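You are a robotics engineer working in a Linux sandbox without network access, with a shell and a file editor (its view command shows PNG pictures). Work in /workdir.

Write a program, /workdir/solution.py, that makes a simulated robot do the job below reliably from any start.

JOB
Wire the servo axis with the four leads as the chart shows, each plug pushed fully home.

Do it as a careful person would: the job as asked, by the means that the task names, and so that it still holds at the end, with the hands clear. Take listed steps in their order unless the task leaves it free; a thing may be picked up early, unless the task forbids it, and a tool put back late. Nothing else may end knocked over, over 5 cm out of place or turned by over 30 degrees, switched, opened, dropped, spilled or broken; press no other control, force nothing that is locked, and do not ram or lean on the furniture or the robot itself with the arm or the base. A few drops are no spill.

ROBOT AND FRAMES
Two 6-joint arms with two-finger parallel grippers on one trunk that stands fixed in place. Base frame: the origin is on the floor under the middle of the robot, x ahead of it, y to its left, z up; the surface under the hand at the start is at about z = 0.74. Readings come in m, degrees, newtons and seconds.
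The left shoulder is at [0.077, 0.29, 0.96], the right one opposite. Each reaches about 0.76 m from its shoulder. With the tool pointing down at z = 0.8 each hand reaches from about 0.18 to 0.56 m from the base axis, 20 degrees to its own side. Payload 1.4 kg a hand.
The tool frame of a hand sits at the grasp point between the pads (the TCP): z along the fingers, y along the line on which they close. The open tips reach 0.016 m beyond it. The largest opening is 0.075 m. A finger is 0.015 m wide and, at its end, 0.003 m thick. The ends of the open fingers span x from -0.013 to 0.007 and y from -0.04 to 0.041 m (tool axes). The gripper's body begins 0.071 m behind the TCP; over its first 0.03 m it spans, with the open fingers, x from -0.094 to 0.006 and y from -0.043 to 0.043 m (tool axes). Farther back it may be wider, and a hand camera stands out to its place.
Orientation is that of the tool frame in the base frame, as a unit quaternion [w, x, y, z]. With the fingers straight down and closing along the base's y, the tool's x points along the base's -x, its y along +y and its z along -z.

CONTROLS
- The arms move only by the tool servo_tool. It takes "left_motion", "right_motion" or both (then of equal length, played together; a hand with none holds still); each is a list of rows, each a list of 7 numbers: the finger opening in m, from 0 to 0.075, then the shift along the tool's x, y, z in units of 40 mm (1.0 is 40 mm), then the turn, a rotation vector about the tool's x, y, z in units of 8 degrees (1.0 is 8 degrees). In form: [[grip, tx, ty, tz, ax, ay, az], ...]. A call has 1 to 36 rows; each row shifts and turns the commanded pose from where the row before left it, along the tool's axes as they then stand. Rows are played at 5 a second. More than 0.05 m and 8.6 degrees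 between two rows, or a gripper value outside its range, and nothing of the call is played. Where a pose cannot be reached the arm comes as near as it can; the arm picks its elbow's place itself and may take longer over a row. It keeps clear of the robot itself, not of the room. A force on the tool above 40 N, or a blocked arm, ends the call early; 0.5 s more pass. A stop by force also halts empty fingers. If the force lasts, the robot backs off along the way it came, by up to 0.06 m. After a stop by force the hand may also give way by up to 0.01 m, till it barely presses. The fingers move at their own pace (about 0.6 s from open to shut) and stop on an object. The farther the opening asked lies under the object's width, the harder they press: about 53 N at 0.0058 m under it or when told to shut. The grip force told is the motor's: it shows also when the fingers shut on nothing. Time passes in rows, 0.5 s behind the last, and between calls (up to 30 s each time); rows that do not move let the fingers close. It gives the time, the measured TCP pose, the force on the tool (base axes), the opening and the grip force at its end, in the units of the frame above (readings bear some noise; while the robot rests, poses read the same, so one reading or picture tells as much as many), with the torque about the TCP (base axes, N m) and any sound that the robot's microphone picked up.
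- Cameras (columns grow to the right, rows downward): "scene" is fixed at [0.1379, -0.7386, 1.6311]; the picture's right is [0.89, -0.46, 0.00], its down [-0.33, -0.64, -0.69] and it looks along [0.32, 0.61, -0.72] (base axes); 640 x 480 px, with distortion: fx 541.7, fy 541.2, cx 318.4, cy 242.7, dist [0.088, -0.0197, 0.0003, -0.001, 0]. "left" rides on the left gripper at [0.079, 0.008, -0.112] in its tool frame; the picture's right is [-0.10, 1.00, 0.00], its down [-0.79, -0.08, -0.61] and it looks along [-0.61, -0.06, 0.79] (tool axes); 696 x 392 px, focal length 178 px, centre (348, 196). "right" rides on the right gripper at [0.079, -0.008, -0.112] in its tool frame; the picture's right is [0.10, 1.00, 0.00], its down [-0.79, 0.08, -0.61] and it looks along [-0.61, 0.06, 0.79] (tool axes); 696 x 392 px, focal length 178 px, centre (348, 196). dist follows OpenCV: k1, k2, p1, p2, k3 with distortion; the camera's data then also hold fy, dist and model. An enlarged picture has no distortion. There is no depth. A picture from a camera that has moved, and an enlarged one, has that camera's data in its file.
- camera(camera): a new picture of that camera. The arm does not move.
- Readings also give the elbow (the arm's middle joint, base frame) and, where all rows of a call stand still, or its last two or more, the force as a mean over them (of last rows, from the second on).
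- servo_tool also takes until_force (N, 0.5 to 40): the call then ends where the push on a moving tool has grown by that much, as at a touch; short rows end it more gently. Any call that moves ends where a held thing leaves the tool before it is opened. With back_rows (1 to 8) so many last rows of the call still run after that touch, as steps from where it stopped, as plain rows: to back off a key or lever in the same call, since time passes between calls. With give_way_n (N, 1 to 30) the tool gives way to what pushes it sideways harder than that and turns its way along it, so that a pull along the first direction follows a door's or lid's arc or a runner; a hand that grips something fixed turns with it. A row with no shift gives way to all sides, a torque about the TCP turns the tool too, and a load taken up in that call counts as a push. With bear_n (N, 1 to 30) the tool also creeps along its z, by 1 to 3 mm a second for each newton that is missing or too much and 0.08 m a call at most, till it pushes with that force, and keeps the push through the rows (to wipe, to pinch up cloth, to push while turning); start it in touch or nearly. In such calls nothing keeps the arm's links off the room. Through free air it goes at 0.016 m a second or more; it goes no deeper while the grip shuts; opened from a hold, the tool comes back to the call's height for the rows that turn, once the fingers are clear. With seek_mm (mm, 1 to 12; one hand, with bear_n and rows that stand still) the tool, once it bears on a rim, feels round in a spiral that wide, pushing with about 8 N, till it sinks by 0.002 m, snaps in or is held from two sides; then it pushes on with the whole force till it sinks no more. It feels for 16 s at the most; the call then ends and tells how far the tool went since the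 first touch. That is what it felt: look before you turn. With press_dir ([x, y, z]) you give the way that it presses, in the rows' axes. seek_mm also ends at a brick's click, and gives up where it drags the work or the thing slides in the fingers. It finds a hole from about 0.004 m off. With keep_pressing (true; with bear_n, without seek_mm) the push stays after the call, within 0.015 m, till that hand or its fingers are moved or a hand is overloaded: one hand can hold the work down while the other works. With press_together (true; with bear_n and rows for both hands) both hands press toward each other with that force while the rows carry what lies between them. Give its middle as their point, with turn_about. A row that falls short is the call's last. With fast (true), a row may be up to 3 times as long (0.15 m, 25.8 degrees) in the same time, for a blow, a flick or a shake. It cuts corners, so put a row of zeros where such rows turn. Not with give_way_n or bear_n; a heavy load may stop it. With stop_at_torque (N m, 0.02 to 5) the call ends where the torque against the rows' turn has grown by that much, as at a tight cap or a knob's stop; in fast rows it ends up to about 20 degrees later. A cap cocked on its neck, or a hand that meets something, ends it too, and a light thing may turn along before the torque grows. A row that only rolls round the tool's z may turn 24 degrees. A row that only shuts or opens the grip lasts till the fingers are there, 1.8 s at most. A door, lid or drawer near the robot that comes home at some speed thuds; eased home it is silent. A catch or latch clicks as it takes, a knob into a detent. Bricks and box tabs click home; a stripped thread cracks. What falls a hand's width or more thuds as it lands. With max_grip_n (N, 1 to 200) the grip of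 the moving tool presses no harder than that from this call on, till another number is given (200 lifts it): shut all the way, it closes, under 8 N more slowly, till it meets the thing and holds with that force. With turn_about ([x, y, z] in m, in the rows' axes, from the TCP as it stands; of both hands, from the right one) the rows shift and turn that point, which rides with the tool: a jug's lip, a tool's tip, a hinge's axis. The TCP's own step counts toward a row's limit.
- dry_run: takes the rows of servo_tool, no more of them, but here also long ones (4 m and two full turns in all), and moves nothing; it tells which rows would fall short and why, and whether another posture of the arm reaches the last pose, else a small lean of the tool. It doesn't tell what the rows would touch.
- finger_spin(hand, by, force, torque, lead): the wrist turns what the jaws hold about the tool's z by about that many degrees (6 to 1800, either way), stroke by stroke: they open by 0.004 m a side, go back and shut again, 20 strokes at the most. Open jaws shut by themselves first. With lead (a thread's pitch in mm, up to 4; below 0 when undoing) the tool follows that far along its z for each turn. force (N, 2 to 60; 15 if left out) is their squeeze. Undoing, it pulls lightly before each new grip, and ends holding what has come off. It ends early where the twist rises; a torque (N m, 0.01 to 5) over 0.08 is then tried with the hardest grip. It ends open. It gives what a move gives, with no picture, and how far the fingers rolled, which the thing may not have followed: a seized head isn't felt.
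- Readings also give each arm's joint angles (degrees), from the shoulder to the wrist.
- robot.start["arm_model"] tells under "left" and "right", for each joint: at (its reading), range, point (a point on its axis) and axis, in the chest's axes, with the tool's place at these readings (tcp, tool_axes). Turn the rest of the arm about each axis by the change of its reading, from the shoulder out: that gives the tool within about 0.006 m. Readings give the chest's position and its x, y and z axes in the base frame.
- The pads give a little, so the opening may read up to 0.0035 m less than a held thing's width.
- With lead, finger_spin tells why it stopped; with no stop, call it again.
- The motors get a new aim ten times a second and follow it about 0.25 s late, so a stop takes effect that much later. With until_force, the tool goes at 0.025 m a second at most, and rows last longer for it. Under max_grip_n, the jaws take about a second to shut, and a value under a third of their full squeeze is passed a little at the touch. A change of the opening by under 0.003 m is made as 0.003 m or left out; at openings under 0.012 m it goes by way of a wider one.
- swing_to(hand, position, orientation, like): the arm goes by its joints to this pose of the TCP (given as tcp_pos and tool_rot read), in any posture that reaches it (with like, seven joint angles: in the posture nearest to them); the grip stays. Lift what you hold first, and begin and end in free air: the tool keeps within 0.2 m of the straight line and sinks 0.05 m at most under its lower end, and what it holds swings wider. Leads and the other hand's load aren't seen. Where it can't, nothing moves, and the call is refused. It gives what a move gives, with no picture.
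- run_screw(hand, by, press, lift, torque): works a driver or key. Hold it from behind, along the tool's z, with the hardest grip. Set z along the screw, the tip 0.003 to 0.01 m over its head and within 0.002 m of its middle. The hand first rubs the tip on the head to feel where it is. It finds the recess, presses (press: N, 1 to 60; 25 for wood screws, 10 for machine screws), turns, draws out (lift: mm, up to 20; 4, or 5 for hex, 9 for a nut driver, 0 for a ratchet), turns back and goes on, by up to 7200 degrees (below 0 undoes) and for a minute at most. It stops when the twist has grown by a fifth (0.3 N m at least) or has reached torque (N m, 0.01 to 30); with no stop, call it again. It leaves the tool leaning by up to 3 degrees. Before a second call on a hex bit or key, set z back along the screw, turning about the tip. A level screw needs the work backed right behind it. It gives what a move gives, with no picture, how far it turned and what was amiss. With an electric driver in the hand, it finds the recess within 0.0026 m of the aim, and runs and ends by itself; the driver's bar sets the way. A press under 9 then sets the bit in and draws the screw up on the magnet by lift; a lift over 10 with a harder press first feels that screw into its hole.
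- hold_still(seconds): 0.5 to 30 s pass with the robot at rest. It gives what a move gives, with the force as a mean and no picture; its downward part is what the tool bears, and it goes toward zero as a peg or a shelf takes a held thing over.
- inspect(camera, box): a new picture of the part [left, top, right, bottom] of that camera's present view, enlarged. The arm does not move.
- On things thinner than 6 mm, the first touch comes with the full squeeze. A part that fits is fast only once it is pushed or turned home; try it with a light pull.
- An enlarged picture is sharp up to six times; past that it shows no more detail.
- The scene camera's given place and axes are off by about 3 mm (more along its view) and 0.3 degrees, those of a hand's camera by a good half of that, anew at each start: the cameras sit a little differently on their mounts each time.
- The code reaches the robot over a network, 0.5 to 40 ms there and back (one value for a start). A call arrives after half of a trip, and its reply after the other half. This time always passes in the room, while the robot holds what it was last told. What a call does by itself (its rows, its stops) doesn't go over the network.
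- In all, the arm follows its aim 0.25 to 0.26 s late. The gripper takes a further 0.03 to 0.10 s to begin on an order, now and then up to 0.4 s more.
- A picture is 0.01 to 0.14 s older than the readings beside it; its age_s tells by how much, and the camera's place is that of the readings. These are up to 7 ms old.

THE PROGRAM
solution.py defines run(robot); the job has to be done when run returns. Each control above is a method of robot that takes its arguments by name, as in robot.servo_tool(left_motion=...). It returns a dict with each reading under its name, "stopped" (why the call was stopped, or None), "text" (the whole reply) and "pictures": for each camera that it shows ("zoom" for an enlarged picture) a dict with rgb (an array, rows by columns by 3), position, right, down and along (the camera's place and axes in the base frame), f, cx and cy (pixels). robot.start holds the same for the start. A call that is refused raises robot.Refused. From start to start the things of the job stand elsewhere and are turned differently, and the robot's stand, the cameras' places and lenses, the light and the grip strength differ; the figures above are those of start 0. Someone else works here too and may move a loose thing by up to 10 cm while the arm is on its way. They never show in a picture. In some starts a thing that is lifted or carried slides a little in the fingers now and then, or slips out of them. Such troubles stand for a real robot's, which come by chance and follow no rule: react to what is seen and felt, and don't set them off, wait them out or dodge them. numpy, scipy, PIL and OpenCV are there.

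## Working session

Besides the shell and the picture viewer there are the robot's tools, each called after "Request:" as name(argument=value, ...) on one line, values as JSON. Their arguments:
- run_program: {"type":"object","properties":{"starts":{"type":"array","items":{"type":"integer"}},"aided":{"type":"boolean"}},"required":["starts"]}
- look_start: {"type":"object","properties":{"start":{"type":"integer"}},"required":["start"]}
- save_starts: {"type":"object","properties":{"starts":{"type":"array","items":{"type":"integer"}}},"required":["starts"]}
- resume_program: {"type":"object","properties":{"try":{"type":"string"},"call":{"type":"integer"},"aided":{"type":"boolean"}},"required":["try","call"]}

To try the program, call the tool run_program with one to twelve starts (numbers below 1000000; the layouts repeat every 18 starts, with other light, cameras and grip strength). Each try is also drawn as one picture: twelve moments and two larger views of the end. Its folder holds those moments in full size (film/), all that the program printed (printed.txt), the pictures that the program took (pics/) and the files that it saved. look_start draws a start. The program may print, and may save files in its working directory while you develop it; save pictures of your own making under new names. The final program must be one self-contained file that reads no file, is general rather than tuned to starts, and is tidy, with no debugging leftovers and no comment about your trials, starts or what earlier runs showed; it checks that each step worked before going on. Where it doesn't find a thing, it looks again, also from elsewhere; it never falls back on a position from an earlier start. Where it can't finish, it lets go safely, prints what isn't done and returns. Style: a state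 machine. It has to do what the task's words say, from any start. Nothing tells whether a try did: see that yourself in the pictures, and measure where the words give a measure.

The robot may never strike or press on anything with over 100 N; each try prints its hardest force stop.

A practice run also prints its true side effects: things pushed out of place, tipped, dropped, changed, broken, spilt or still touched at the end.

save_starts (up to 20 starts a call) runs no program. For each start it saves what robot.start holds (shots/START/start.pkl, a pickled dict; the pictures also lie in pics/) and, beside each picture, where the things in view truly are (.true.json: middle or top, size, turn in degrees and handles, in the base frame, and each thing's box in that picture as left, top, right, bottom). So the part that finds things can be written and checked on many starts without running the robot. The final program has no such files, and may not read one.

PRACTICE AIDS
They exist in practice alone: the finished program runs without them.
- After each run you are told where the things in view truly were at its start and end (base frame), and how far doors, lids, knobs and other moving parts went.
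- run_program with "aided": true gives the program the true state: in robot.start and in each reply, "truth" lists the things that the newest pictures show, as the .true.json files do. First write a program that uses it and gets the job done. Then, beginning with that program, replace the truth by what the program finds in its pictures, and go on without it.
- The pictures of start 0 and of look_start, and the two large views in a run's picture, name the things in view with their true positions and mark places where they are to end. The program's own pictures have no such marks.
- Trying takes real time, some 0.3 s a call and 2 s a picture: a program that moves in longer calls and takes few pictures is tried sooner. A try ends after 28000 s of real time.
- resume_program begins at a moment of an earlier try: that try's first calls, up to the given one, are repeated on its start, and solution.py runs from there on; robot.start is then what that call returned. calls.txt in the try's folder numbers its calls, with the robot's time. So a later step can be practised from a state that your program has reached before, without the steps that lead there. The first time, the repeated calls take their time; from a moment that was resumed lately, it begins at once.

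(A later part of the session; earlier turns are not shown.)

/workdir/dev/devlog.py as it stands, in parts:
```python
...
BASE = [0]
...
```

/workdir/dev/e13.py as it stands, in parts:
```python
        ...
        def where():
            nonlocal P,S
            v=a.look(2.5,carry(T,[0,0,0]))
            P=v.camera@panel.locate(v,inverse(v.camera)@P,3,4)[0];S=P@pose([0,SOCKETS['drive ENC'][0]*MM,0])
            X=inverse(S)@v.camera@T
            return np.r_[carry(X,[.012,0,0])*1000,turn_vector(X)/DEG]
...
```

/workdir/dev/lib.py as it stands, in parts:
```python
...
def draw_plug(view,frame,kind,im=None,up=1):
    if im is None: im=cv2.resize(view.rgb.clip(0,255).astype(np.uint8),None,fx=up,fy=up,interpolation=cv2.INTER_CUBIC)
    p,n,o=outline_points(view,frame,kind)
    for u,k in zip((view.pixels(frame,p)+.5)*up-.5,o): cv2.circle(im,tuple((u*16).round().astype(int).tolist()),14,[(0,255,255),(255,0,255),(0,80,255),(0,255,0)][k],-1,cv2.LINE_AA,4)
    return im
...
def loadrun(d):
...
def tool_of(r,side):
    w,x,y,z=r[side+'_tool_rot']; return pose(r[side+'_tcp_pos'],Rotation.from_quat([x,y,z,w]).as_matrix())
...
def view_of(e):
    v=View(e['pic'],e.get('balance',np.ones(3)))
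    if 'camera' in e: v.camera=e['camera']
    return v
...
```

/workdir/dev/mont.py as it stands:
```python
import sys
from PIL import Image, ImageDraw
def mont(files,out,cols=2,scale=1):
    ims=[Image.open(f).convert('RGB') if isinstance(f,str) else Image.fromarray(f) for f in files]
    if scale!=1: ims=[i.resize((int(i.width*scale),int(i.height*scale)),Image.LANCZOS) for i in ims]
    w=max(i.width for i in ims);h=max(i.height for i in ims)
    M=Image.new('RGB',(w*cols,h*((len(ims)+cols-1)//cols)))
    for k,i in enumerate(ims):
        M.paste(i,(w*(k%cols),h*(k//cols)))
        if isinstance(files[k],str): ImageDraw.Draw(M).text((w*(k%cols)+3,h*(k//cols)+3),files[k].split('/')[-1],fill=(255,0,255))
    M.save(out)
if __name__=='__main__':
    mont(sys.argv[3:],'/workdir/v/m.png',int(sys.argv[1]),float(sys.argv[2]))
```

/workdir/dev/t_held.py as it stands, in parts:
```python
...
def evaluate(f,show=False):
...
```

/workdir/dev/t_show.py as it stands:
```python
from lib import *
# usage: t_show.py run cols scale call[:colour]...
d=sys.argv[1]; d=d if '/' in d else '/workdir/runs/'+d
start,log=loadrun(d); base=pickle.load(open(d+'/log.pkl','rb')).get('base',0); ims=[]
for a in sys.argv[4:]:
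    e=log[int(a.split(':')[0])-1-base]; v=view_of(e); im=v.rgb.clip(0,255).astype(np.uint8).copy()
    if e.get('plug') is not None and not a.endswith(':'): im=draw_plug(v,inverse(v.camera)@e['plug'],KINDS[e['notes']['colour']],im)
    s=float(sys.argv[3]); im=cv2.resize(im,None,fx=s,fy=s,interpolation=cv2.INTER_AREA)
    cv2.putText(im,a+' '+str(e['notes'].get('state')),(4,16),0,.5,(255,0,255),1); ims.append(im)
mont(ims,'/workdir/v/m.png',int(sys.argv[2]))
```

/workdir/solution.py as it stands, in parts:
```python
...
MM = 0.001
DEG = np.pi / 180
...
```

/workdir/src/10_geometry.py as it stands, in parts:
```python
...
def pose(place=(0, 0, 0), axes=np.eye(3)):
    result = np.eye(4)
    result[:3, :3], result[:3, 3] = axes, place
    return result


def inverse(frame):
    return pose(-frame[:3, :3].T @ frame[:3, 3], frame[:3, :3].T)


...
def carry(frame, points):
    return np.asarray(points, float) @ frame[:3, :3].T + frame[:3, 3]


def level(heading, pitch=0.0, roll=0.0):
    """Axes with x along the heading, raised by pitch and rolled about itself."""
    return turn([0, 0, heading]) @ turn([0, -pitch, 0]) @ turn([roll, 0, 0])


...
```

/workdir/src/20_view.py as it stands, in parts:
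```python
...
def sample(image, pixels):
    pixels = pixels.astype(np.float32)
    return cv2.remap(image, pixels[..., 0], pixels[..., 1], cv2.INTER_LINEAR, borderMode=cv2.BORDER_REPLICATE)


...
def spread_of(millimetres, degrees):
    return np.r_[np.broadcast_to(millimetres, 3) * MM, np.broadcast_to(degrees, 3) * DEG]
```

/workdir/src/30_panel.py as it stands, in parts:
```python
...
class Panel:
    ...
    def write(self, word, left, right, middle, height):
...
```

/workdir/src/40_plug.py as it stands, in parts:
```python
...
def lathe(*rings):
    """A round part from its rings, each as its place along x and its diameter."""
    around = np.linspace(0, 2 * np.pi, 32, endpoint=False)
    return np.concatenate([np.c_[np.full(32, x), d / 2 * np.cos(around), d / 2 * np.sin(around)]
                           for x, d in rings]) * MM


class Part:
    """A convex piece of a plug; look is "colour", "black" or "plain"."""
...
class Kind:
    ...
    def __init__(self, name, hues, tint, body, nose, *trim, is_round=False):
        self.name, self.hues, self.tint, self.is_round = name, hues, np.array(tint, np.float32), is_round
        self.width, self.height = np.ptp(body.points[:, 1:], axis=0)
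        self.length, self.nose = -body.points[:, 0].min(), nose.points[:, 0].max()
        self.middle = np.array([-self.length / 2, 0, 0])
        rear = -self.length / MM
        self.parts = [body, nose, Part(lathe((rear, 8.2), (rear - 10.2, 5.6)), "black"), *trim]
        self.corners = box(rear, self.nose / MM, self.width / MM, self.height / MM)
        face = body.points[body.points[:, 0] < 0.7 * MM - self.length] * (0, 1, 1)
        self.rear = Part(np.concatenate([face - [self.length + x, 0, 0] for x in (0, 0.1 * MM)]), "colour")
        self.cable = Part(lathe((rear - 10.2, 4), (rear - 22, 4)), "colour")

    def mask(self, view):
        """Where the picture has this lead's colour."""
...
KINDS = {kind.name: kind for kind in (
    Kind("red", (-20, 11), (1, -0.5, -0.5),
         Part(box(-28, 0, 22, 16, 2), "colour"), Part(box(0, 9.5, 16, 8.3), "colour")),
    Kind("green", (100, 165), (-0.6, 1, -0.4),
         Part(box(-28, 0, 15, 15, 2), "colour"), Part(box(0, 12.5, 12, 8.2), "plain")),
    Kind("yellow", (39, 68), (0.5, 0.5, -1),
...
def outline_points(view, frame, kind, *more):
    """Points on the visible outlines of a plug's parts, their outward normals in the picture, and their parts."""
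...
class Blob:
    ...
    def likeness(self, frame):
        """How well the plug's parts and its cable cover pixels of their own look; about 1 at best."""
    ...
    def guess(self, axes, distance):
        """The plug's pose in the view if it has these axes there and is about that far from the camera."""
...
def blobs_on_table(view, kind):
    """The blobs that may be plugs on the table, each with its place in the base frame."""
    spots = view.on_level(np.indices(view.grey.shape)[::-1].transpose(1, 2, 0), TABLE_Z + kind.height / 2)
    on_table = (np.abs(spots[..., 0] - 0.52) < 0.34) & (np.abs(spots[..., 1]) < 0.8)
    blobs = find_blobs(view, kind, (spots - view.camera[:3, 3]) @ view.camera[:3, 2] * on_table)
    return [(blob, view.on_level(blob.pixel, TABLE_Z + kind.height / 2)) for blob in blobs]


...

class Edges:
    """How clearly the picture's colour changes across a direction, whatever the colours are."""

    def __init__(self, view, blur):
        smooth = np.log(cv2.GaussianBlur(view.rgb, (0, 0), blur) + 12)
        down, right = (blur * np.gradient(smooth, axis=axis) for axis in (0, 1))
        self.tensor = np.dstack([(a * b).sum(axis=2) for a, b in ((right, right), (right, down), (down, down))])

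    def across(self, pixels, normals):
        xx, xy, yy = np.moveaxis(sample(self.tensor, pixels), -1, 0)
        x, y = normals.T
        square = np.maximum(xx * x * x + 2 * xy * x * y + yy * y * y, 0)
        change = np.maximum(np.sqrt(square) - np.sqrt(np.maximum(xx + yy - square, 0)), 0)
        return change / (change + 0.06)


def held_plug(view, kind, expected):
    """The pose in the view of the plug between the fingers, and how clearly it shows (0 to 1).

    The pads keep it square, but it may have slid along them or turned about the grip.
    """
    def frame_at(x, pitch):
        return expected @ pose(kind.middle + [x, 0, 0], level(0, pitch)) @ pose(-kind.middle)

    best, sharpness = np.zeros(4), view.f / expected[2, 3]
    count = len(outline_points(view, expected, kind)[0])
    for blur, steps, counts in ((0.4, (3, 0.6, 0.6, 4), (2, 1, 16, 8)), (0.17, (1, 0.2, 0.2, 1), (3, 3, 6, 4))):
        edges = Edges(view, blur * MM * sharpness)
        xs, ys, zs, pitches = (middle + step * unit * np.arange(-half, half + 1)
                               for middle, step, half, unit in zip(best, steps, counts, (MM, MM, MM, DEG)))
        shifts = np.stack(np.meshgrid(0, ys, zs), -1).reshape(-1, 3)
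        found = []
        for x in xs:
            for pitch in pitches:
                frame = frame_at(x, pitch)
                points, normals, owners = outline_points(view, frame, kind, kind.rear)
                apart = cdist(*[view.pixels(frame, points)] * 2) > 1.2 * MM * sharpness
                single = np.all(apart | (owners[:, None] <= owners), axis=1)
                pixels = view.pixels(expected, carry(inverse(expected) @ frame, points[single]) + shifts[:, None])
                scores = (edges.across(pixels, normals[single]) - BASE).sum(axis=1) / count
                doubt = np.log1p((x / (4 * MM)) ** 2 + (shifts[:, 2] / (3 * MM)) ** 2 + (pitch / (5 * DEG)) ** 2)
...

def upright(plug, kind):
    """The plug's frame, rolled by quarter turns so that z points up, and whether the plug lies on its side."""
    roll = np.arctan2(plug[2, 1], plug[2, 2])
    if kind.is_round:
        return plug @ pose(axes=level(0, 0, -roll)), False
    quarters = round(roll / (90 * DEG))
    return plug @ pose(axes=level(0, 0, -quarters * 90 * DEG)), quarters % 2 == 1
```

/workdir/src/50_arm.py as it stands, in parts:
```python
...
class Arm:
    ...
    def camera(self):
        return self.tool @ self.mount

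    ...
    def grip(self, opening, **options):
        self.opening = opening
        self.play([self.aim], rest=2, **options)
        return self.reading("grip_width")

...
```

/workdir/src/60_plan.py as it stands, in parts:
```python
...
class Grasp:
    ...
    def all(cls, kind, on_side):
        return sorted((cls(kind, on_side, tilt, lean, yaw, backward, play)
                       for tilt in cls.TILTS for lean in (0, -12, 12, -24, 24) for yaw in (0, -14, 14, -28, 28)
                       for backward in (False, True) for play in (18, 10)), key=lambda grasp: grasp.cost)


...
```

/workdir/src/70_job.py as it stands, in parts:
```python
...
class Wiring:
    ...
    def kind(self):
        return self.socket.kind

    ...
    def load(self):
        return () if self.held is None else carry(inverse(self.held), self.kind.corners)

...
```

View /workdir/v/m.png

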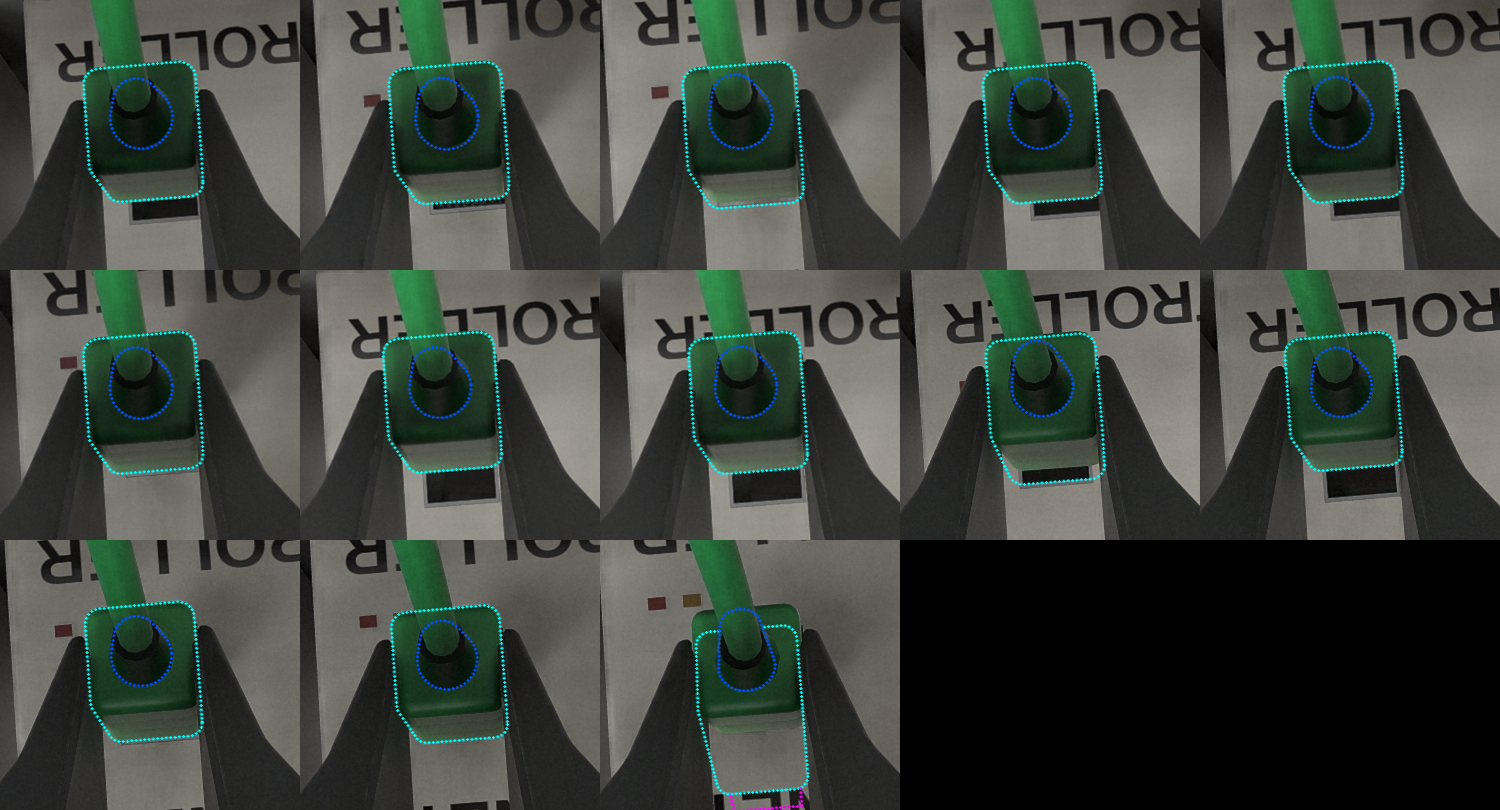

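```bash
cd /workdir; python3 - <<'E'
s=open('src/40_plug.py').read()
a=s.index("class Edges:"); b=s.index("def upright(")
s=s[:a]+'''class Edges:
    """How clearly the picture changes across a direction: in any way, and away from a lead's colour."""

    def __init__(self, view, tint, blur):
        smooth = np.log(cv2.GaussianBlur(view.rgb, (0, 0), blur) + 12)
        down, right = (blur * np.gradient(smooth, axis=axis) for axis in (0, 1))
        self.tensor = np.dstack([(a * b).sum(axis=2) for a, b in ((right, right), (right, down), (down, down))])
        self.fading = -np.dstack([right @ tint, down @ tint])

    def across(self, pixels, normals):
        xx, xy, yy = np.moveaxis(sample(self.tensor, pixels), -1, 0)
        x, y = normals.T
        square = np.maximum(xx * x * x + 2 * xy * x * y + yy * y * y, 0)
        change = np.maximum(np.sqrt(square) - np.sqrt(np.maximum(xx + yy - square, 0)), 0)
        fading = np.sum(sample(self.fading, pixels) * normals, axis=-1)
        return change / (change + 0.06), np.maximum(fading / (np.abs(fading) + C0), -0.2)


def held_plug(view, kind, expected):
    """The pose in the view of the plug between the fingers, and how clearly it shows (0 to 1).

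    The pads keep it square, but it may have slid along them or turned about the grip.
    """
    def frame_at(x, pitch):
        return expected @ pose(kind.middle + [x, 0, 0], level(0, pitch)) @ pose(-kind.middle)

    best, sharpness = np.zeros(4), view.f / expected[2, 3]
    count = len(outline_points(view, expected, kind)[0])
    for blur, steps, halves in ((0.4, (3, 0.6, 0.6, 4), (2, 1, 16, 8)), (0.17, (1, 0.2, 0.2, 1), (3, 3, 6, 4))):
        edges = Edges(view, kind.tint, blur * MM * sharpness)
        xs, ys, zs, pitches = (middle + step * unit * np.arange(-half, half + 1)
                               for middle, step, half, unit in zip(best, steps, halves, (MM, MM, MM, DEG)))
        shifts = np.stack(np.meshgrid(0, ys, zs), -1).reshape(-1, 3)
        found = []
        for x in xs:
            for pitch in pitches:
                frame = frame_at(x, pitch)
                points, normals, owners = outline_points(view, frame, kind, *kind.rims)
                apart = cdist(*[view.pixels(frame, points)] * 2) > 1.2 * MM * sharpness
                single = np.all(apart | (owners[:, None] <= owners), axis=1)
                pixels = view.pixels(expected, carry(inverse(expected) @ frame, points[single]) + shifts[:, None])
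                change, fading = edges.across(pixels, normals[single])
                clear = np.where(owners[single] == 0, (1 - W) * change + W * fading, change)
                scores = (clear - BASE).sum(axis=1) / count
                doubt = PW * np.log1p((x / (4 * MM)) ** 2 + (shifts[:, 2] / (3 * MM)) ** 2 + (pitch / (5 * DEG)) ** 2)
                index = np.argmax(scores - doubt)
                found.append((scores[index] - doubt[index], clear[index].mean(), x, *shifts[index, 1:], pitch))
        _, clarity, *best = max(found)
    return expected @ pose([0, *best[1:3]]) @ inverse(expected) @ frame_at(best[0], best[3]), clarity


'''+s[b:]
s=s.replace('''        self.rear = Part(np.concatenate([face - [self.length + x, 0, 0] for x in (0, 0.1 * MM)]), "colour")
''','''        self.rims = [Part(np.concatenate([face - [self.length + x, 0, 0] for x in (0, 0.1 * MM)]), "colour"),
                     Part(lathe((rear - 10.2, 5.6), (rear - 10.3, 5.6)), "black")]
''')
open('src/40_plug.py','w').write(s)
E
cd dev; cat > t_held2.py <<'E'
from t_held import *
import lib,t_held
for a in sys.argv[2:]:
    t_held.rng=np.random.default_rng(0)
    lib.BASE,lib.W,lib.C0,lib.PW=map(float,a.split(',')); print(a); evaluate(held_plug,sys.argv[1])
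E
(python3 t_held2.py green 0.25,0.5,0.02,0.03 0.25,0.7,0.02,0.03 0.25,0,0.02,0.04 > /tmp/a.txt &  python3 t_held2.py red 0.3,0.5,0.01,0.04 0.2,0.5,0.04,0.04  0.2,0.7,0.02,0.05 > /tmp/b.txt; wait); cat /tmp/a.txt /tmp/b.txt
```

```text
0.25,0.5,0.02,0.03
yellow  mean [ 1.24 -0.32  0.44 -0.4   0.6   0.67] sd [1.05 0.37 0.35 0.52 0.57] min s 0.60 worst z [78.    0.84 78.    0.8  49.    0.72]
orange  mean [-1.01 -0.13  0.12 -0.17 -0.11  0.54] sd [0.67 0.3  0.51 0.55 0.64] min s 0.49 worst z [352.     0.93 278.    -0.87 204.     0.84]
green   mean [ 0.93 -0.3   0.4  -0.25  0.61  0.52] sd [1.67 0.44 1.56 0.5  2.25] min s 0.43 worst z [405.     7.19 538.     3.41 405.     0.74]
red     mean [ 2.08 -0.28  0.75 -0.13  1.18  0.61] sd [1.67 0.39 1.19 0.45 1.73] min s 0.53 worst z [767.     5.06 887.     2.32 887.     2.07]
0.25,0.7,0.02,0.03
yellow  mean [ 1.31 -0.32  0.33 -0.4   0.37  0.69] sd [0.99 0.36 0.51 0.52 0.65] min s 0.64 worst z [133.    -0.97 113.    -0.91  78.     0.84]
orange  mean [-1.05 -0.12  0.13 -0.17 -0.11  0.54] sd [0.87 0.31 0.51 0.55 0.64] min s 0.49 worst z [352.     0.93 278.    -0.87 204.     0.84]
green   mean [ 1.54 -0.37 -0.04 -0.25  0.19  0.53] sd [1.56 0.43 0.45 0.5  0.64] min s 0.48 worst z [591.    -0.89 405.     0.74 407.     0.69]
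red     mean [ 2.13 -0.29  0.77 -0.13  1.22  0.62] sd [1.59 0.39 1.18 0.45 1.68] min s 0.54 worst z [767.     5.06 887.     2.32 887.     1.89]
0.25,0,0.02,0.04
yellow  mean [ 0.5  -0.38  0.38 -0.4   0.29  0.64] sd [1.57 0.37 0.41 0.52 0.59] min s 0.58 worst z [133.    -1.31 164.     1.1   76.     0.84]
orange  mean [-1.09 -0.2   0.23 -0.17  0.04  0.53] sd [0.7  0.25 0.52 0.55 0.76] min s 0.49 worst z [381.     1.05 381.     1.03 352.     0.93]
green   mean [-0.19 -0.24  1.89 -0.25  2.27  0.5 ] sd [2.54 0.44 2.53 0.5  3.28] min s 0.45 worst z [405.     7.84 407.     7.15 405.     7.11]
red     mean [ 1.62 -0.25  0.47 -0.13  0.72  0.58] sd [1.69 0.41 1.22 0.45 1.69] min s 0.51 worst z [767.     5.06 887.     2.55 871.     1.14]
0.3,0.5,0.01,0.04
yellow  mean [ 0.81 -0.36  0.37 -0.4   0.33  0.69] sd [1.17 0.38 0.51 0.52 0.7 ] min s 0.64 worst z [164.     1.1  133.    -0.97 113.    -0.91]
orange  mean [-1.01 -0.13  0.12 -0.17 -0.11  0.55] sd [0.67 0.3  0.51 0.55 0.64] min s 0.50 worst z [352.     0.93 278.    -0.87 204.     0.84]
green   mean [ 0.88 -0.31  0.11 -0.25  0.27  0.55] sd [1.49 0.44 0.7  0.5  1.12] min s 0.50 worst z [538.     3.11 405.     0.74 407.     0.69]
red     mean [ 1.85 -0.26  0.63 -0.13  0.95  0.63] sd [1.47 0.41 1.2  0.45 1.72] min s 0.55 worst z [767.     5.06 887.     2.32 887.     1.89]
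0.2,0.5,0.04,0.04
yellow  mean [ 1.08 -0.34  0.44 -0.4   0.56  0.64] sd [1.17 0.38 0.34 0.52 0.59] min s 0.57 worst z [ 78.     0.84  78.     0.8  164.     0.78]
orange  mean [-1.05 -0.15  0.06 -0.17 -0.19  0.52] sd [0.69 0.3  0.55 0.55 0.7 ] min s 0.47 worst z [352.     0.93 278.    -0.87 204.     0.84]
green   mean [ 0.76 -0.29  0.58 -0.25  0.84  0.48] sd [1.75 0.46 1.69 0.5  2.4 ] min s 0.41 worst z [405.     7.19 603.     4.07 538.     3.41]
red     mean [ 2.26 -0.3   0.6  -0.13  1.    0.58] sd [1.56 0.4  1.24 0.45 1.76] min s 0.51 worst z [767.     5.06 887.     2.32 887.     2.07]
0.2,0.7,0.02,0.05
yellow  mean [ 1.08 -0.34  0.36 -0.4   0.37  0.69] sd [1.06 0.36 0.52 0.52 0.64] min s 0.63 worst z [ 78.     1.04 164.     0.98 133.    -0.97]
orange  mean [-1.01 -0.11  0.12 -0.17 -0.11  0.54] sd [0.77 0.3  0.51 0.55 0.64] min s 0.49 worst z [352.     0.93 278.    -0.87 204.     0.84]
green   mean [ 1.07 -0.33  0.16 -0.25  0.38  0.53] sd [1.6  0.47 0.89 0.5  1.18] min s 0.45 worst z [603.     4.07 591.    -0.89 405.     0.74]
red     mean [ 1.62 -0.27  0.63 -0.13  0.95  0.62] sd [1.83 0.41 1.23 0.45 1.77] min s 0.54 worst z [767.     5.06 887.     2.32 887.     1.89]
```

```bash
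cd /workdir; sed -i 's/(np.abs(fading) + C0)/(np.abs(fading) + 0.02)/; s/(1 - W) \* change + W \* fading/0.3 * change + 0.7 * fading/; s/(clear - BASE)/(clear - 0.25)/; s/doubt = PW \* np.log1p((x \/ (4 \* MM)) \*\* 2 + (shifts\[:, 2\] \/ (3 \* MM)) \*\* 2 + (pitch \/ (5 \* DEG)) \*\* 2)/doubt = 0.035 * np.log1p((x \/ 0.004) ** 2 + (shifts[:, 2] \/ 0.003) ** 2 + (pitch \/ (5 * DEG)) ** 2)/' src/40_plug.py; cd dev; cat > t_lie.py <<'E'
from lib import *
d='/workdir/runs/'+sys.argv[1]; start,log=loadrun(d); ims=[]
for n in map(int,sys.argv[2:]):
    e=log[n-1]; v=view_of(e); k=KINDS[e['notes']['colour']]
    im=v.rgb.clip(0,255).astype(np.uint8).copy(); m=k.mask(v)>0; im[m]=im[m]//2+np.array([0,0,127],np.uint8)
    for b,p in blobs_on_table(v,k):
        dist=np.linalg.norm(p-v.camera[:3,3])
        ex=e.get('expected')
        att=[level(h*DEG) for h in range(0,360,15)]
        fit=b.fit([b.guess(v.camera[:3,:3].T@a,dist) for a in att],spread_of(8,10))
        print(n,p*1000,e['place']*1000,'score %.2f like %.2f support %.2f'%(fit[0],b.likeness(fit[1]),fit[2]),b.area); draw_plug(v,fit[1],k,im)
    ims.append(im)
mont(ims,'/workdir/v/m.png',3,.7)
E
python3 t_lie.py 020_start0 108 414 482 486; grep -v "None \['stops so far: [0-9]*'\]" ../runs/020_start10/trace.txt | grep -B4 -E "SETBACK (plug gone|wrong|fingers|no grasp)" | grep -E "plug|grasp|SETB" | sed -e 's/array(\[//g' -e 's/\])//g' -e 's/  */ /g' | cut -c1-130
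```

```text
108 [ 677.96 -528.28  750.  ] [ 612.49 -470.46  747.22] score 1.97 like 0.94 support 0.92 5091.5
414 [415.86  94.98 747.5 ] [413.98 105.31 747.5 ] score 1.29 like 0.66 support 0.41 15161.0
482 [432.97  89.44 747.5 ] [430.87 119.98 743.41] score 2.83 like 1.57 support 0.90 8867.5
482 [433.96 127.72 747.5 ] [430.87 119.98 743.41] score 0.87 like 0.47 support 0.33 4364.0
486 [526.18 273.49 748.  ] [618.02 283.52 748.  ] score 1.14 like 0.66 support 0.34 6978.0
486 [619.65 284.3  748.  ] [618.02 283.52 748.  ] score 0.75 like 0.35 support 0.32 2083.0
 grasp (46, 24, 0, False, 18) False true [( 459., -176., 785., 2.0, 89), ( 481., -324., 747., -78.0, 90)]
 plug 204 [ 484.7 -322.2 747.2] [-78.5 0.2 -0.3] true [( 481., -324., 747., -78.0, 90)]
 SETBACK wrong width
 grasp (46, -24, 14, False, 18) False true [( 444., -238., 751., -8.0, 84), ( 419., -270., 750., -66.0, 90)]
 plug 450 [ 446.4 -238.2 751.3] [-8.4 -5.3 0.2] true [( 444., -238., 751., -8.0, 84)]
 SETBACK wrong width
 plug 458 [ 431.2 -274.9 754.6] [-61.8 2.1 -1.9] true [( 427., -274., 750., -62.0, 90)]
 grasp (46, 0, 0, False, 18) False true [( 452., -248., 751., -1.0, 85), ( 427., -274., 750., -62.0, 90)]
 plug 460 [ 429.9 -273.8 749.7] [-62.4 0.9 -2.8] true [( 427., -274., 750., -62.0, 90)]
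 SETBACK fingers did not get down
 plug 469 [ 435.3 -269. 752.7] [-61.7 1. -1.6] true [( 431., -269., 750., -62.0, 90)]
 grasp (42, 0, 0, False, 18) False true [( 456., -245., 751., -4.0, 85), ( 431., -269., 750., -62.0, 90)]
 plug 471 [ 433.7 -267. 750.3] [-61.8 -0. -2.9] true [( 431., -269., 750., -62.0, 90)]
 SETBACK fingers did not get down
 plug 481 [ 436.9 -265.1 753.3] [-65.5 9. 7.9] true [( 460., -243., 751., -11.0, 85)]
 grasp (42, 24, 28, False, 18) False true [( 460., -243., 751., -11.0, 85), ( 433., -264., 750., -67.0, 90)]
 plug 483 None true [( 433., -264., 750., -67.0, 90)]
 SETBACK plug gone
 plug 489 [ 437.2 -265.4 752.7] [-65.3 9.4 0.9] true [( 433., -264., 750., -67.0, 90)]
 grasp (42, 12, 28, False, 18) False true [( 460., -243., 751., -11.0, 85), ( 433., -264., 750., -67.0, 90)]
 plug 503 None true [( 433., -264., 750., -67.0, 90)]
 SETBACK plug gone
 plug 509 [ 437. -265.3 752.9] [-65.3 9.5 0.8] true [( 433., -264., 750., -67.0, 90)]
 grasp (42, 12, 28, False, 18) False true [( 460., -243., 751., -11.0, 85), ( 433., -264., 750., -67.0, 90)]
 plug 523 None true [( 433., -264., 750., -67.0, 90)]
 SETBACK plug gone
 plug 627 [440.7 143.2 743.5] [53.6 1.2 0.6] true [(435., 142., 747., 53.0, 90)]
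 grasp (46, 0, 0, False, 18) False true [(460., 120., 783., 5.0, 95), (435., 142., 747., 53.0, 90)]
 plug 629 [438.3 143.2 746.9] [52.6 -0.6 0.1] true [(435., 142., 747., 53.0, 90)]
 SETBACK fingers did not get down
 plug 634 [440.4 143.6 744.8] [54. 1.2 0.2] true [(435., 142., 747., 53.0, 90)]
 grasp (46, 0, 0, False, 18) False true [(459., 122., 783., 2.0, 95), (435., 142., 747., 53.0, 90)]
 plug 636 [486.5 161.5 745.8] [-20.3 6.1 10.6] true [(435., 143., 747., 53.0, 90)]
 SETBACK no grasp any more
 plug 639 [438.5 143.7 746.1] [54. 1.4 0.2] true [(435., 143., 747., 53.0, 90)]
 grasp (46, 0, 0, False, 18) False true [(451., 131., 762., 5.0, 90), (435., 143., 747., 53.0, 90)]
 plug 641 None true [(435., 143., 747., 53.0, 90)]
 SETBACK plug gone
 plug 644 [439.9 144.1 744.5] [54. 1.4 0.6] true [(435., 143., 747., 53.0, 90)]
 grasp (46, 0, 0, False, 18) False true [(451., 131., 762., 5.0, 90), (435., 143., 747., 53.0, 90)]
 plug 646 None true [(435., 143., 747., 53.0, 90)]
 SETBACK plug gone
 plug 649 [439.8 143.8 744.5] [53.9 1.2 0.7] true [(435., 143., 747., 53.0, 90)]
 grasp (46, 0, 0, False, 18) False true [(451., 131., 762., 5.0, 90), (435., 143., 747., 53.0, 90)]
 plug 651 None true [(435., 143., 747., 53.0, 90)]
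 SETBACK plug gone
 plug 654 [440. 144.1 744.5] [53.9 1.2 0.7] true [(435., 143., 747., 53.0, 90)]
 grasp (46, 0, 0, False, 18) False true [(451., 131., 762., 5.0, 90), (435., 143., 747., 53.0, 90)]
 plug 656 None true [(435., 143., 747., 53.0, 90)]
 SETBACK plug gone
 grasp (46, -24, -28, False, 18) False true [(449., 250., 749., 2.0, 86), (426., 292., 748., 66.0, 90)]
 plug 799 [429.2 291.7 747.4] [66. 0. 0.1] true [(426., 292., 748., 66.0, 90)]
 SETBACK wrong width
```

View /workdir/v/m.png

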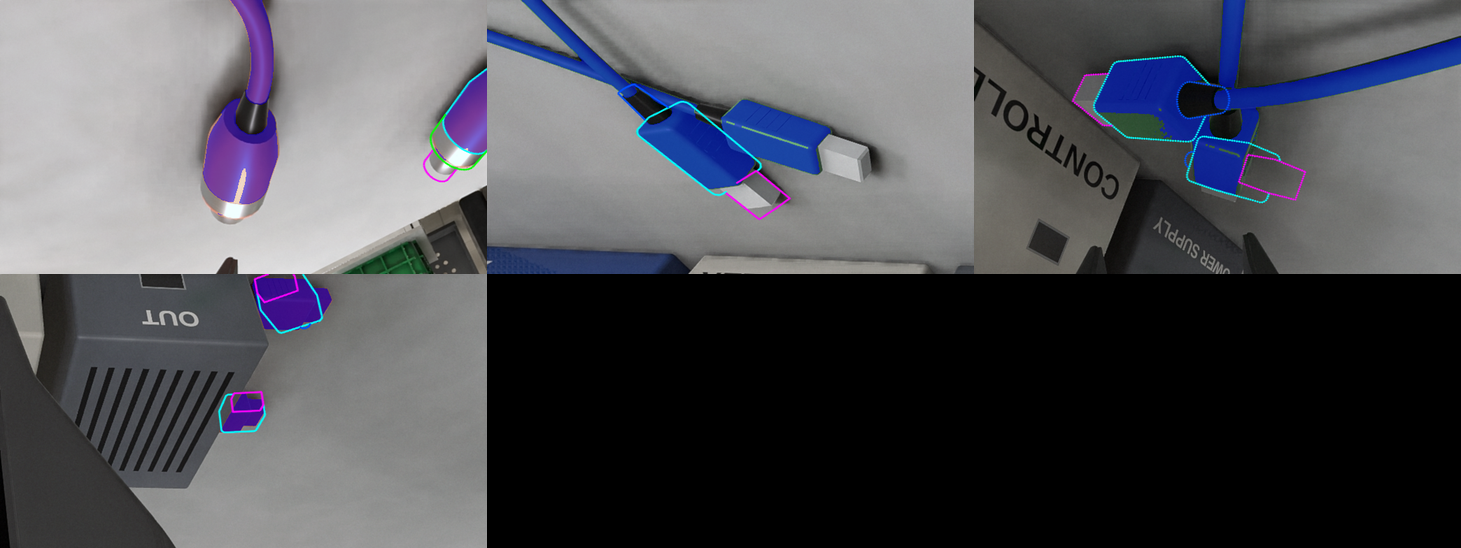

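```bash
cd /workdir/dev; cat > /tmp/q.py <<'E'
import sys; sys.path.insert(0,'/workdir/dev')
from lib import *
for d,ns in (('020_start10',(460,471,629,40,204)),('020_start0',(452,460,361))):
    start,log=loadrun('/workdir/runs/'+d)
    for n in ns:
        e=log[n-1]; side=e['side']; k=KINDS[e['notes']['colour']]; P=upright(e['plug'],k)[0]; M=e['tool']@inverse(tool_of(e['readings'],side))
        print(d,n,e['notes']['colour'])
        for x in log[n:n+5]:
            if x['name']!='servo_tool': break
            T=inverse(P)@M@tool_of(x['out'],side)
            print('   ',x['notes']['state'],len(x['args'][side+'_motion']),'tip',carry(T,[0,0,.016])*1000,'F',x['out'][side+'_wrist_force'],x['out'][side+'_grip_width'],x['out']['stopped'])
E
python3 /tmp/q.py; python3 t_show.py 020_start10 3 .6 460 629 204; cp ../v/m.png /tmp/a.png; python3 t_show.py 020_start0 3 .6 452 86 361; python3 -c "
from mont import mont; mont(['/tmp/a.png','/workdir/v/m.png'],'/workdir/v/m.png',1)"
```

```text
020_start10 460 orange
    reach 7 tip [-16.03   1.3    2.81] F [-0.3, -0.3, 2.6] 0.0378 None
    reach 2 tip [-15.99   1.41   1.23] F [-0.6, -0.5, 4.7] 0.0378 None
    reach 3 tip [-19.03  -4.67  24.1 ] F [-0.5, 0.3, -0.7] 0.0381 None
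    find 14 tip [-39.25 -33.89 151.06] F [-0.5, -0.3, -1.6] 0.0 None
020_start10 471 orange
    reach 7 tip [-15.85  -1.77   1.06] F [-1.1, -0.9, 2.8] 0.0378 None
    reach 2 tip [-15.75  -1.85   0.08] F [-2.4, -1.9, 5.4] 0.0378 None
    reach 3 tip [-20.34  -4.35  24.  ] F [-1.5, -1.6, -1.4] 0.0381 None
    find 14 tip [-40.74 -34.58 148.25] F [0.3, 0.1, -0.4] 0.0 None
020_start10 629 green
    reach 7 tip [-15.29  -4.57  40.14] F [-11.8, -2.1, 24.7] 0.0322 None
    reach 3 tip [-15.75  -4.19  42.68] F [-4.6, -3.6, 14.5] 0.0325 None
    find 13 tip [-46.26  31.08 150.23] F [-0.3, -0.3, 0.1] 0.0 None
020_start10 40 yellow
    reach 6 tip [-19.41   0.97   1.92] F [0.1, -0.4, 0.5] 0.0444 None
    reach 2 tip [-19.6   -0.65  -1.7 ] F [0.2, -0.3, 0.0] 0.0444 None
    reach 2 tip [-19.58  -0.69  -2.18] F [-0.6, 0.1, -0.3] 0.0444 None
    reach 2 tip [-19.79  -0.75  -1.97] F [-1.0, -0.5, -0.4] 0.0444 None
    grip 3 tip [-19.87  -0.44  -1.51] F [-1.8, -0.3, 0.4] 0.0248 None
020_start10 204 yellow
    reach 6 tip [-17.66  -0.28   7.38] F [-0.6, 0.0, 0.6] 0.0479 None
    reach 2 tip [-18.01  -0.29   7.25] F [0.1, -0.8, 0.9] 0.0479 None
    reach 2 tip [-18.81  -0.23   7.26] F [-0.6, 0.1, 0.4] 0.0479 None
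    grip 3 tip [-15.4    0.85  11.76] F [-1.1, -0.2, 2.4] 0.0 None
    let_go 3 tip [-19.28   0.06   7.75] F [0.1, 0.4, 0.3] 0.0486 None
020_start0 452 green
    reach 6 tip [-17.59 -11.65  11.17] F [0.3, -0.5, 3.3] 0.039 None
    reach 3 tip [-17.85 -11.78  10.03] F [0.3, -0.2, 6.7] 0.039 None
    reach 3 tip [-18.18  10.8   20.  ] F [-2.6, 3.1, 1.5] 0.039 None
    find 13 tip [-39.26  48.27 147.98] F [1.1, -0.5, -1.4] 0.0 None
020_start0 460 green
    reach 6 tip [-18.78  -3.6   10.87] F [-2.2, 0.0, 6.2] 0.039 None
    reach 3 tip [-18.41  -3.82  10.17] F [-3.6, 0.3, 11.2] 0.0388 None
    reach 3 tip [-16.93   0.71  18.  ] F [0.9, -0.2, -0.2] 0.039 None
    find 13 tip [-41.2   46.23 149.71] F [0.0, 0.2, 0.4] 0.0 None
020_start0 361 green
    reach 6 tip [-17.85  -1.47   1.21] F [0.3, 0.0, 0.4] 0.0331 None
    reach 2 tip [-18.3   -1.3    0.69] F [0.6, 0.0, 1.1] 0.0331 None
    grip 3 tip [-18.51  -1.34   0.18] F [-0.1, 0.3, 0.5] 0.0139 None
    grip 5 tip [-20.17   3.22  41.79] F [0.4, 0.7, -1.3] 0.0139 None
```

View /workdir/v/m.png

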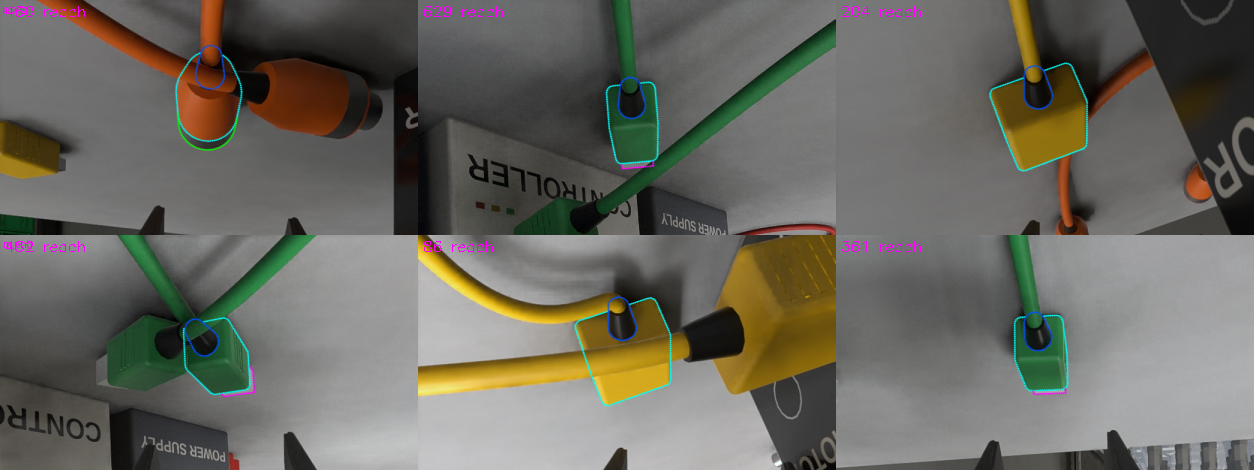

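```bash
cd /workdir
cat dev/t_find.py dev/t_plan.py; ls -la dev/*.pkl; python3 - <<'E'
import pickle,glob,collections
for d in sorted(glob.glob('/workdir/runs/01[789]*')+glob.glob('/workdir/runs/00[67]_start[01]')):
    try: L=pickle.load(open(d+'/log.pkl','rb'))['log']
    except Exception as e: print(d,'-');continue
    print(d,collections.Counter((int(list(e['out']['pictures'].values())[0]['f']/178+.5),'camera' in e,'place' in e) for e in L if e['name']=='inspect'))
E
```

```text
exec(open('/workdir/dev/lib.py').read())
bad=[];n=0;tt=0;errs=[]
for d in sys.argv[1:]:
    s,log=loadrun(d);truth=all_truth(s,log)
    for e in log:
        if 'pic' in e and e['notes'].get('tag') in('over','plug'):
            v=view_of(e);t0=time.time()
            for k in KINDS.values():
                for b,place in blobs_on_table(v,k):
                    t=min((t for t in truth if t['name']==k.name+' plug'),key=lambda t:np.linalg.norm(place-t['centre']))
                    real=np.linalg.norm(place-t['centre'])<.06
                    if not v.holds(b.pixel,.015*v.f/carry(inverse(v.camera),place)[2]): continue
                    F=lying_plug(b,place);n+=1
                    if F is None:
                        if real: bad.append((v,b,None));print(d[5:],e['notes']['tag'],k.name,'none')
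                        continue
                    a=hpr(F);a[0]=wrap((a[0]-t['yaw']-90)*DEG)/DEG
                    if not real or abs(a[0])>15 or (not k.is_round and abs(a[2])>25):
                        bad.append((v,b,F));print(d[5:],e['notes']['tag'],k.name,real,a.round())
            tt+=time.time()-t0
print(n,len(bad),tt/n)
ims=[]
for v,b,F in bad[:24]:
    r=int(np.sqrt(b.area)*1.6)+5;up=max(1,round(130/r))
    im=draw_plug(v,inverse(v.camera)@F,b.kind,up=up) if F is not None else cv2.resize(v.rgb.clip(0,255).astype(np.uint8),None,fx=up,fy=up)
    ims.append(cv2.resize(cv2.getRectSubPix(im,(2*r*up,2*r*up),tuple(map(float,b.pixel*up))),(260,260)))
ims+=[0*ims[0]]*(-len(ims)%6)
Image.fromarray(np.vstack([np.hstack(ims[i:i+6]) for i in range(0,len(ims),6)])).save('v/a.png')
exec(open('/workdir/dev/lib.py').read())
exec(open('/workdir/src/60_plan.py').read())
L=pickle.load(open('dev/layouts.pkl','rb'))
class A: pass
for k,l in L.items():
    s=l['start'];room=Room();P=pose([.475 if l['panel'][0]<.5 else .525,l['panel'][1],.785])
    for n,(left,right,depth,top) in enumerate(((308,234,112,35),(220,126,102,35),(112,-112,122,45),(-126,-210,135,42))):
        room.put(f'd{n}',P,np.array([0,right,-45])*MM,np.array([depth,left,top])*MM)
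    c=[t for t in l['things'] if 'chart' in t['name']]
    C=pose([*c[0]['centre'][:2],.74],level((c[0]['yaw']+90)*DEG))@pose([-.095,0,0],level(0,-CHART_LEAN)) if c else pose([.66,P[1,3]+.03,.74],level(0,-CHART_LEAN))
    room.put('chart',C,(-.015,-.225,-.02),(.2,.225,.315))
    out=[];t0=time.time()
    for name,kind in KINDS.items():
        a=A();side='left' if name in('red','green') else 'right';a.kinematics=Kinematics(s['arm_model'][side],pose(s['chest position']))
        r=[best_grasp(room,a,true_frame(t),Grasp.all(kind,False)) for t in l['things'] if t['name']==name+' plug']
        c,g=min(r,key=lambda x:x[0]);out.append(f"{name[0]} {c:.1f} {g and g.manner}".replace(', False','').replace(' ',''))
    print(k,' '.join(out),round(time.time()-t0,1))
-rw-r--r-- 1 agent agent  1384308 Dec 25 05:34 dev/face_ba.pkl
-rw-r--r-- 1 agent agent 22009306 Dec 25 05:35 dev/face_ba2.pkl
-rw-r--r-- 1 agent agent      996 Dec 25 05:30 dev/face_poses.pkl
-rw-r--r-- 1 agent agent      869 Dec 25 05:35 dev/face_socks.pkl
-rw-r--r-- 1 agent agent    54010 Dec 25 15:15 dev/heldset.pkl
-rw-r--r-- 1 agent agent   136242 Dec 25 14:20 dev/layouts.pkl
/workdir/runs/006_start0 Counter({(1, False, False): 6, (2, False, False): 2})
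/workdir/runs/006_start1 Counter({(1, False, False): 6, (2, False, False): 2})
/workdir/runs/017_start0 Counter({(2, True, False): 13, (5, True, False): 5, (1, True, False): 4})
/workdir/runs/017_start13 Counter({(2, True, False): 13, (5, True, False): 6, (1, True, False): 4})
/workdir/runs/017_start4 Counter({(2, True, False): 13, (5, True, False): 10, (1, True, False): 4})
/workdir/runs/017_start9 Counter({(2, True, False): 13, (5, True, False): 11, (1, True, False): 4})
/workdir/runs/018_start0 Counter({(2, True, False): 64})
/workdir/runs/018_start4 Counter({(2, True, False): 64})
/workdir/runs/018_start9 -
/workdir/runs/019_start0 -
/workdir/runs/019_start1 -
```

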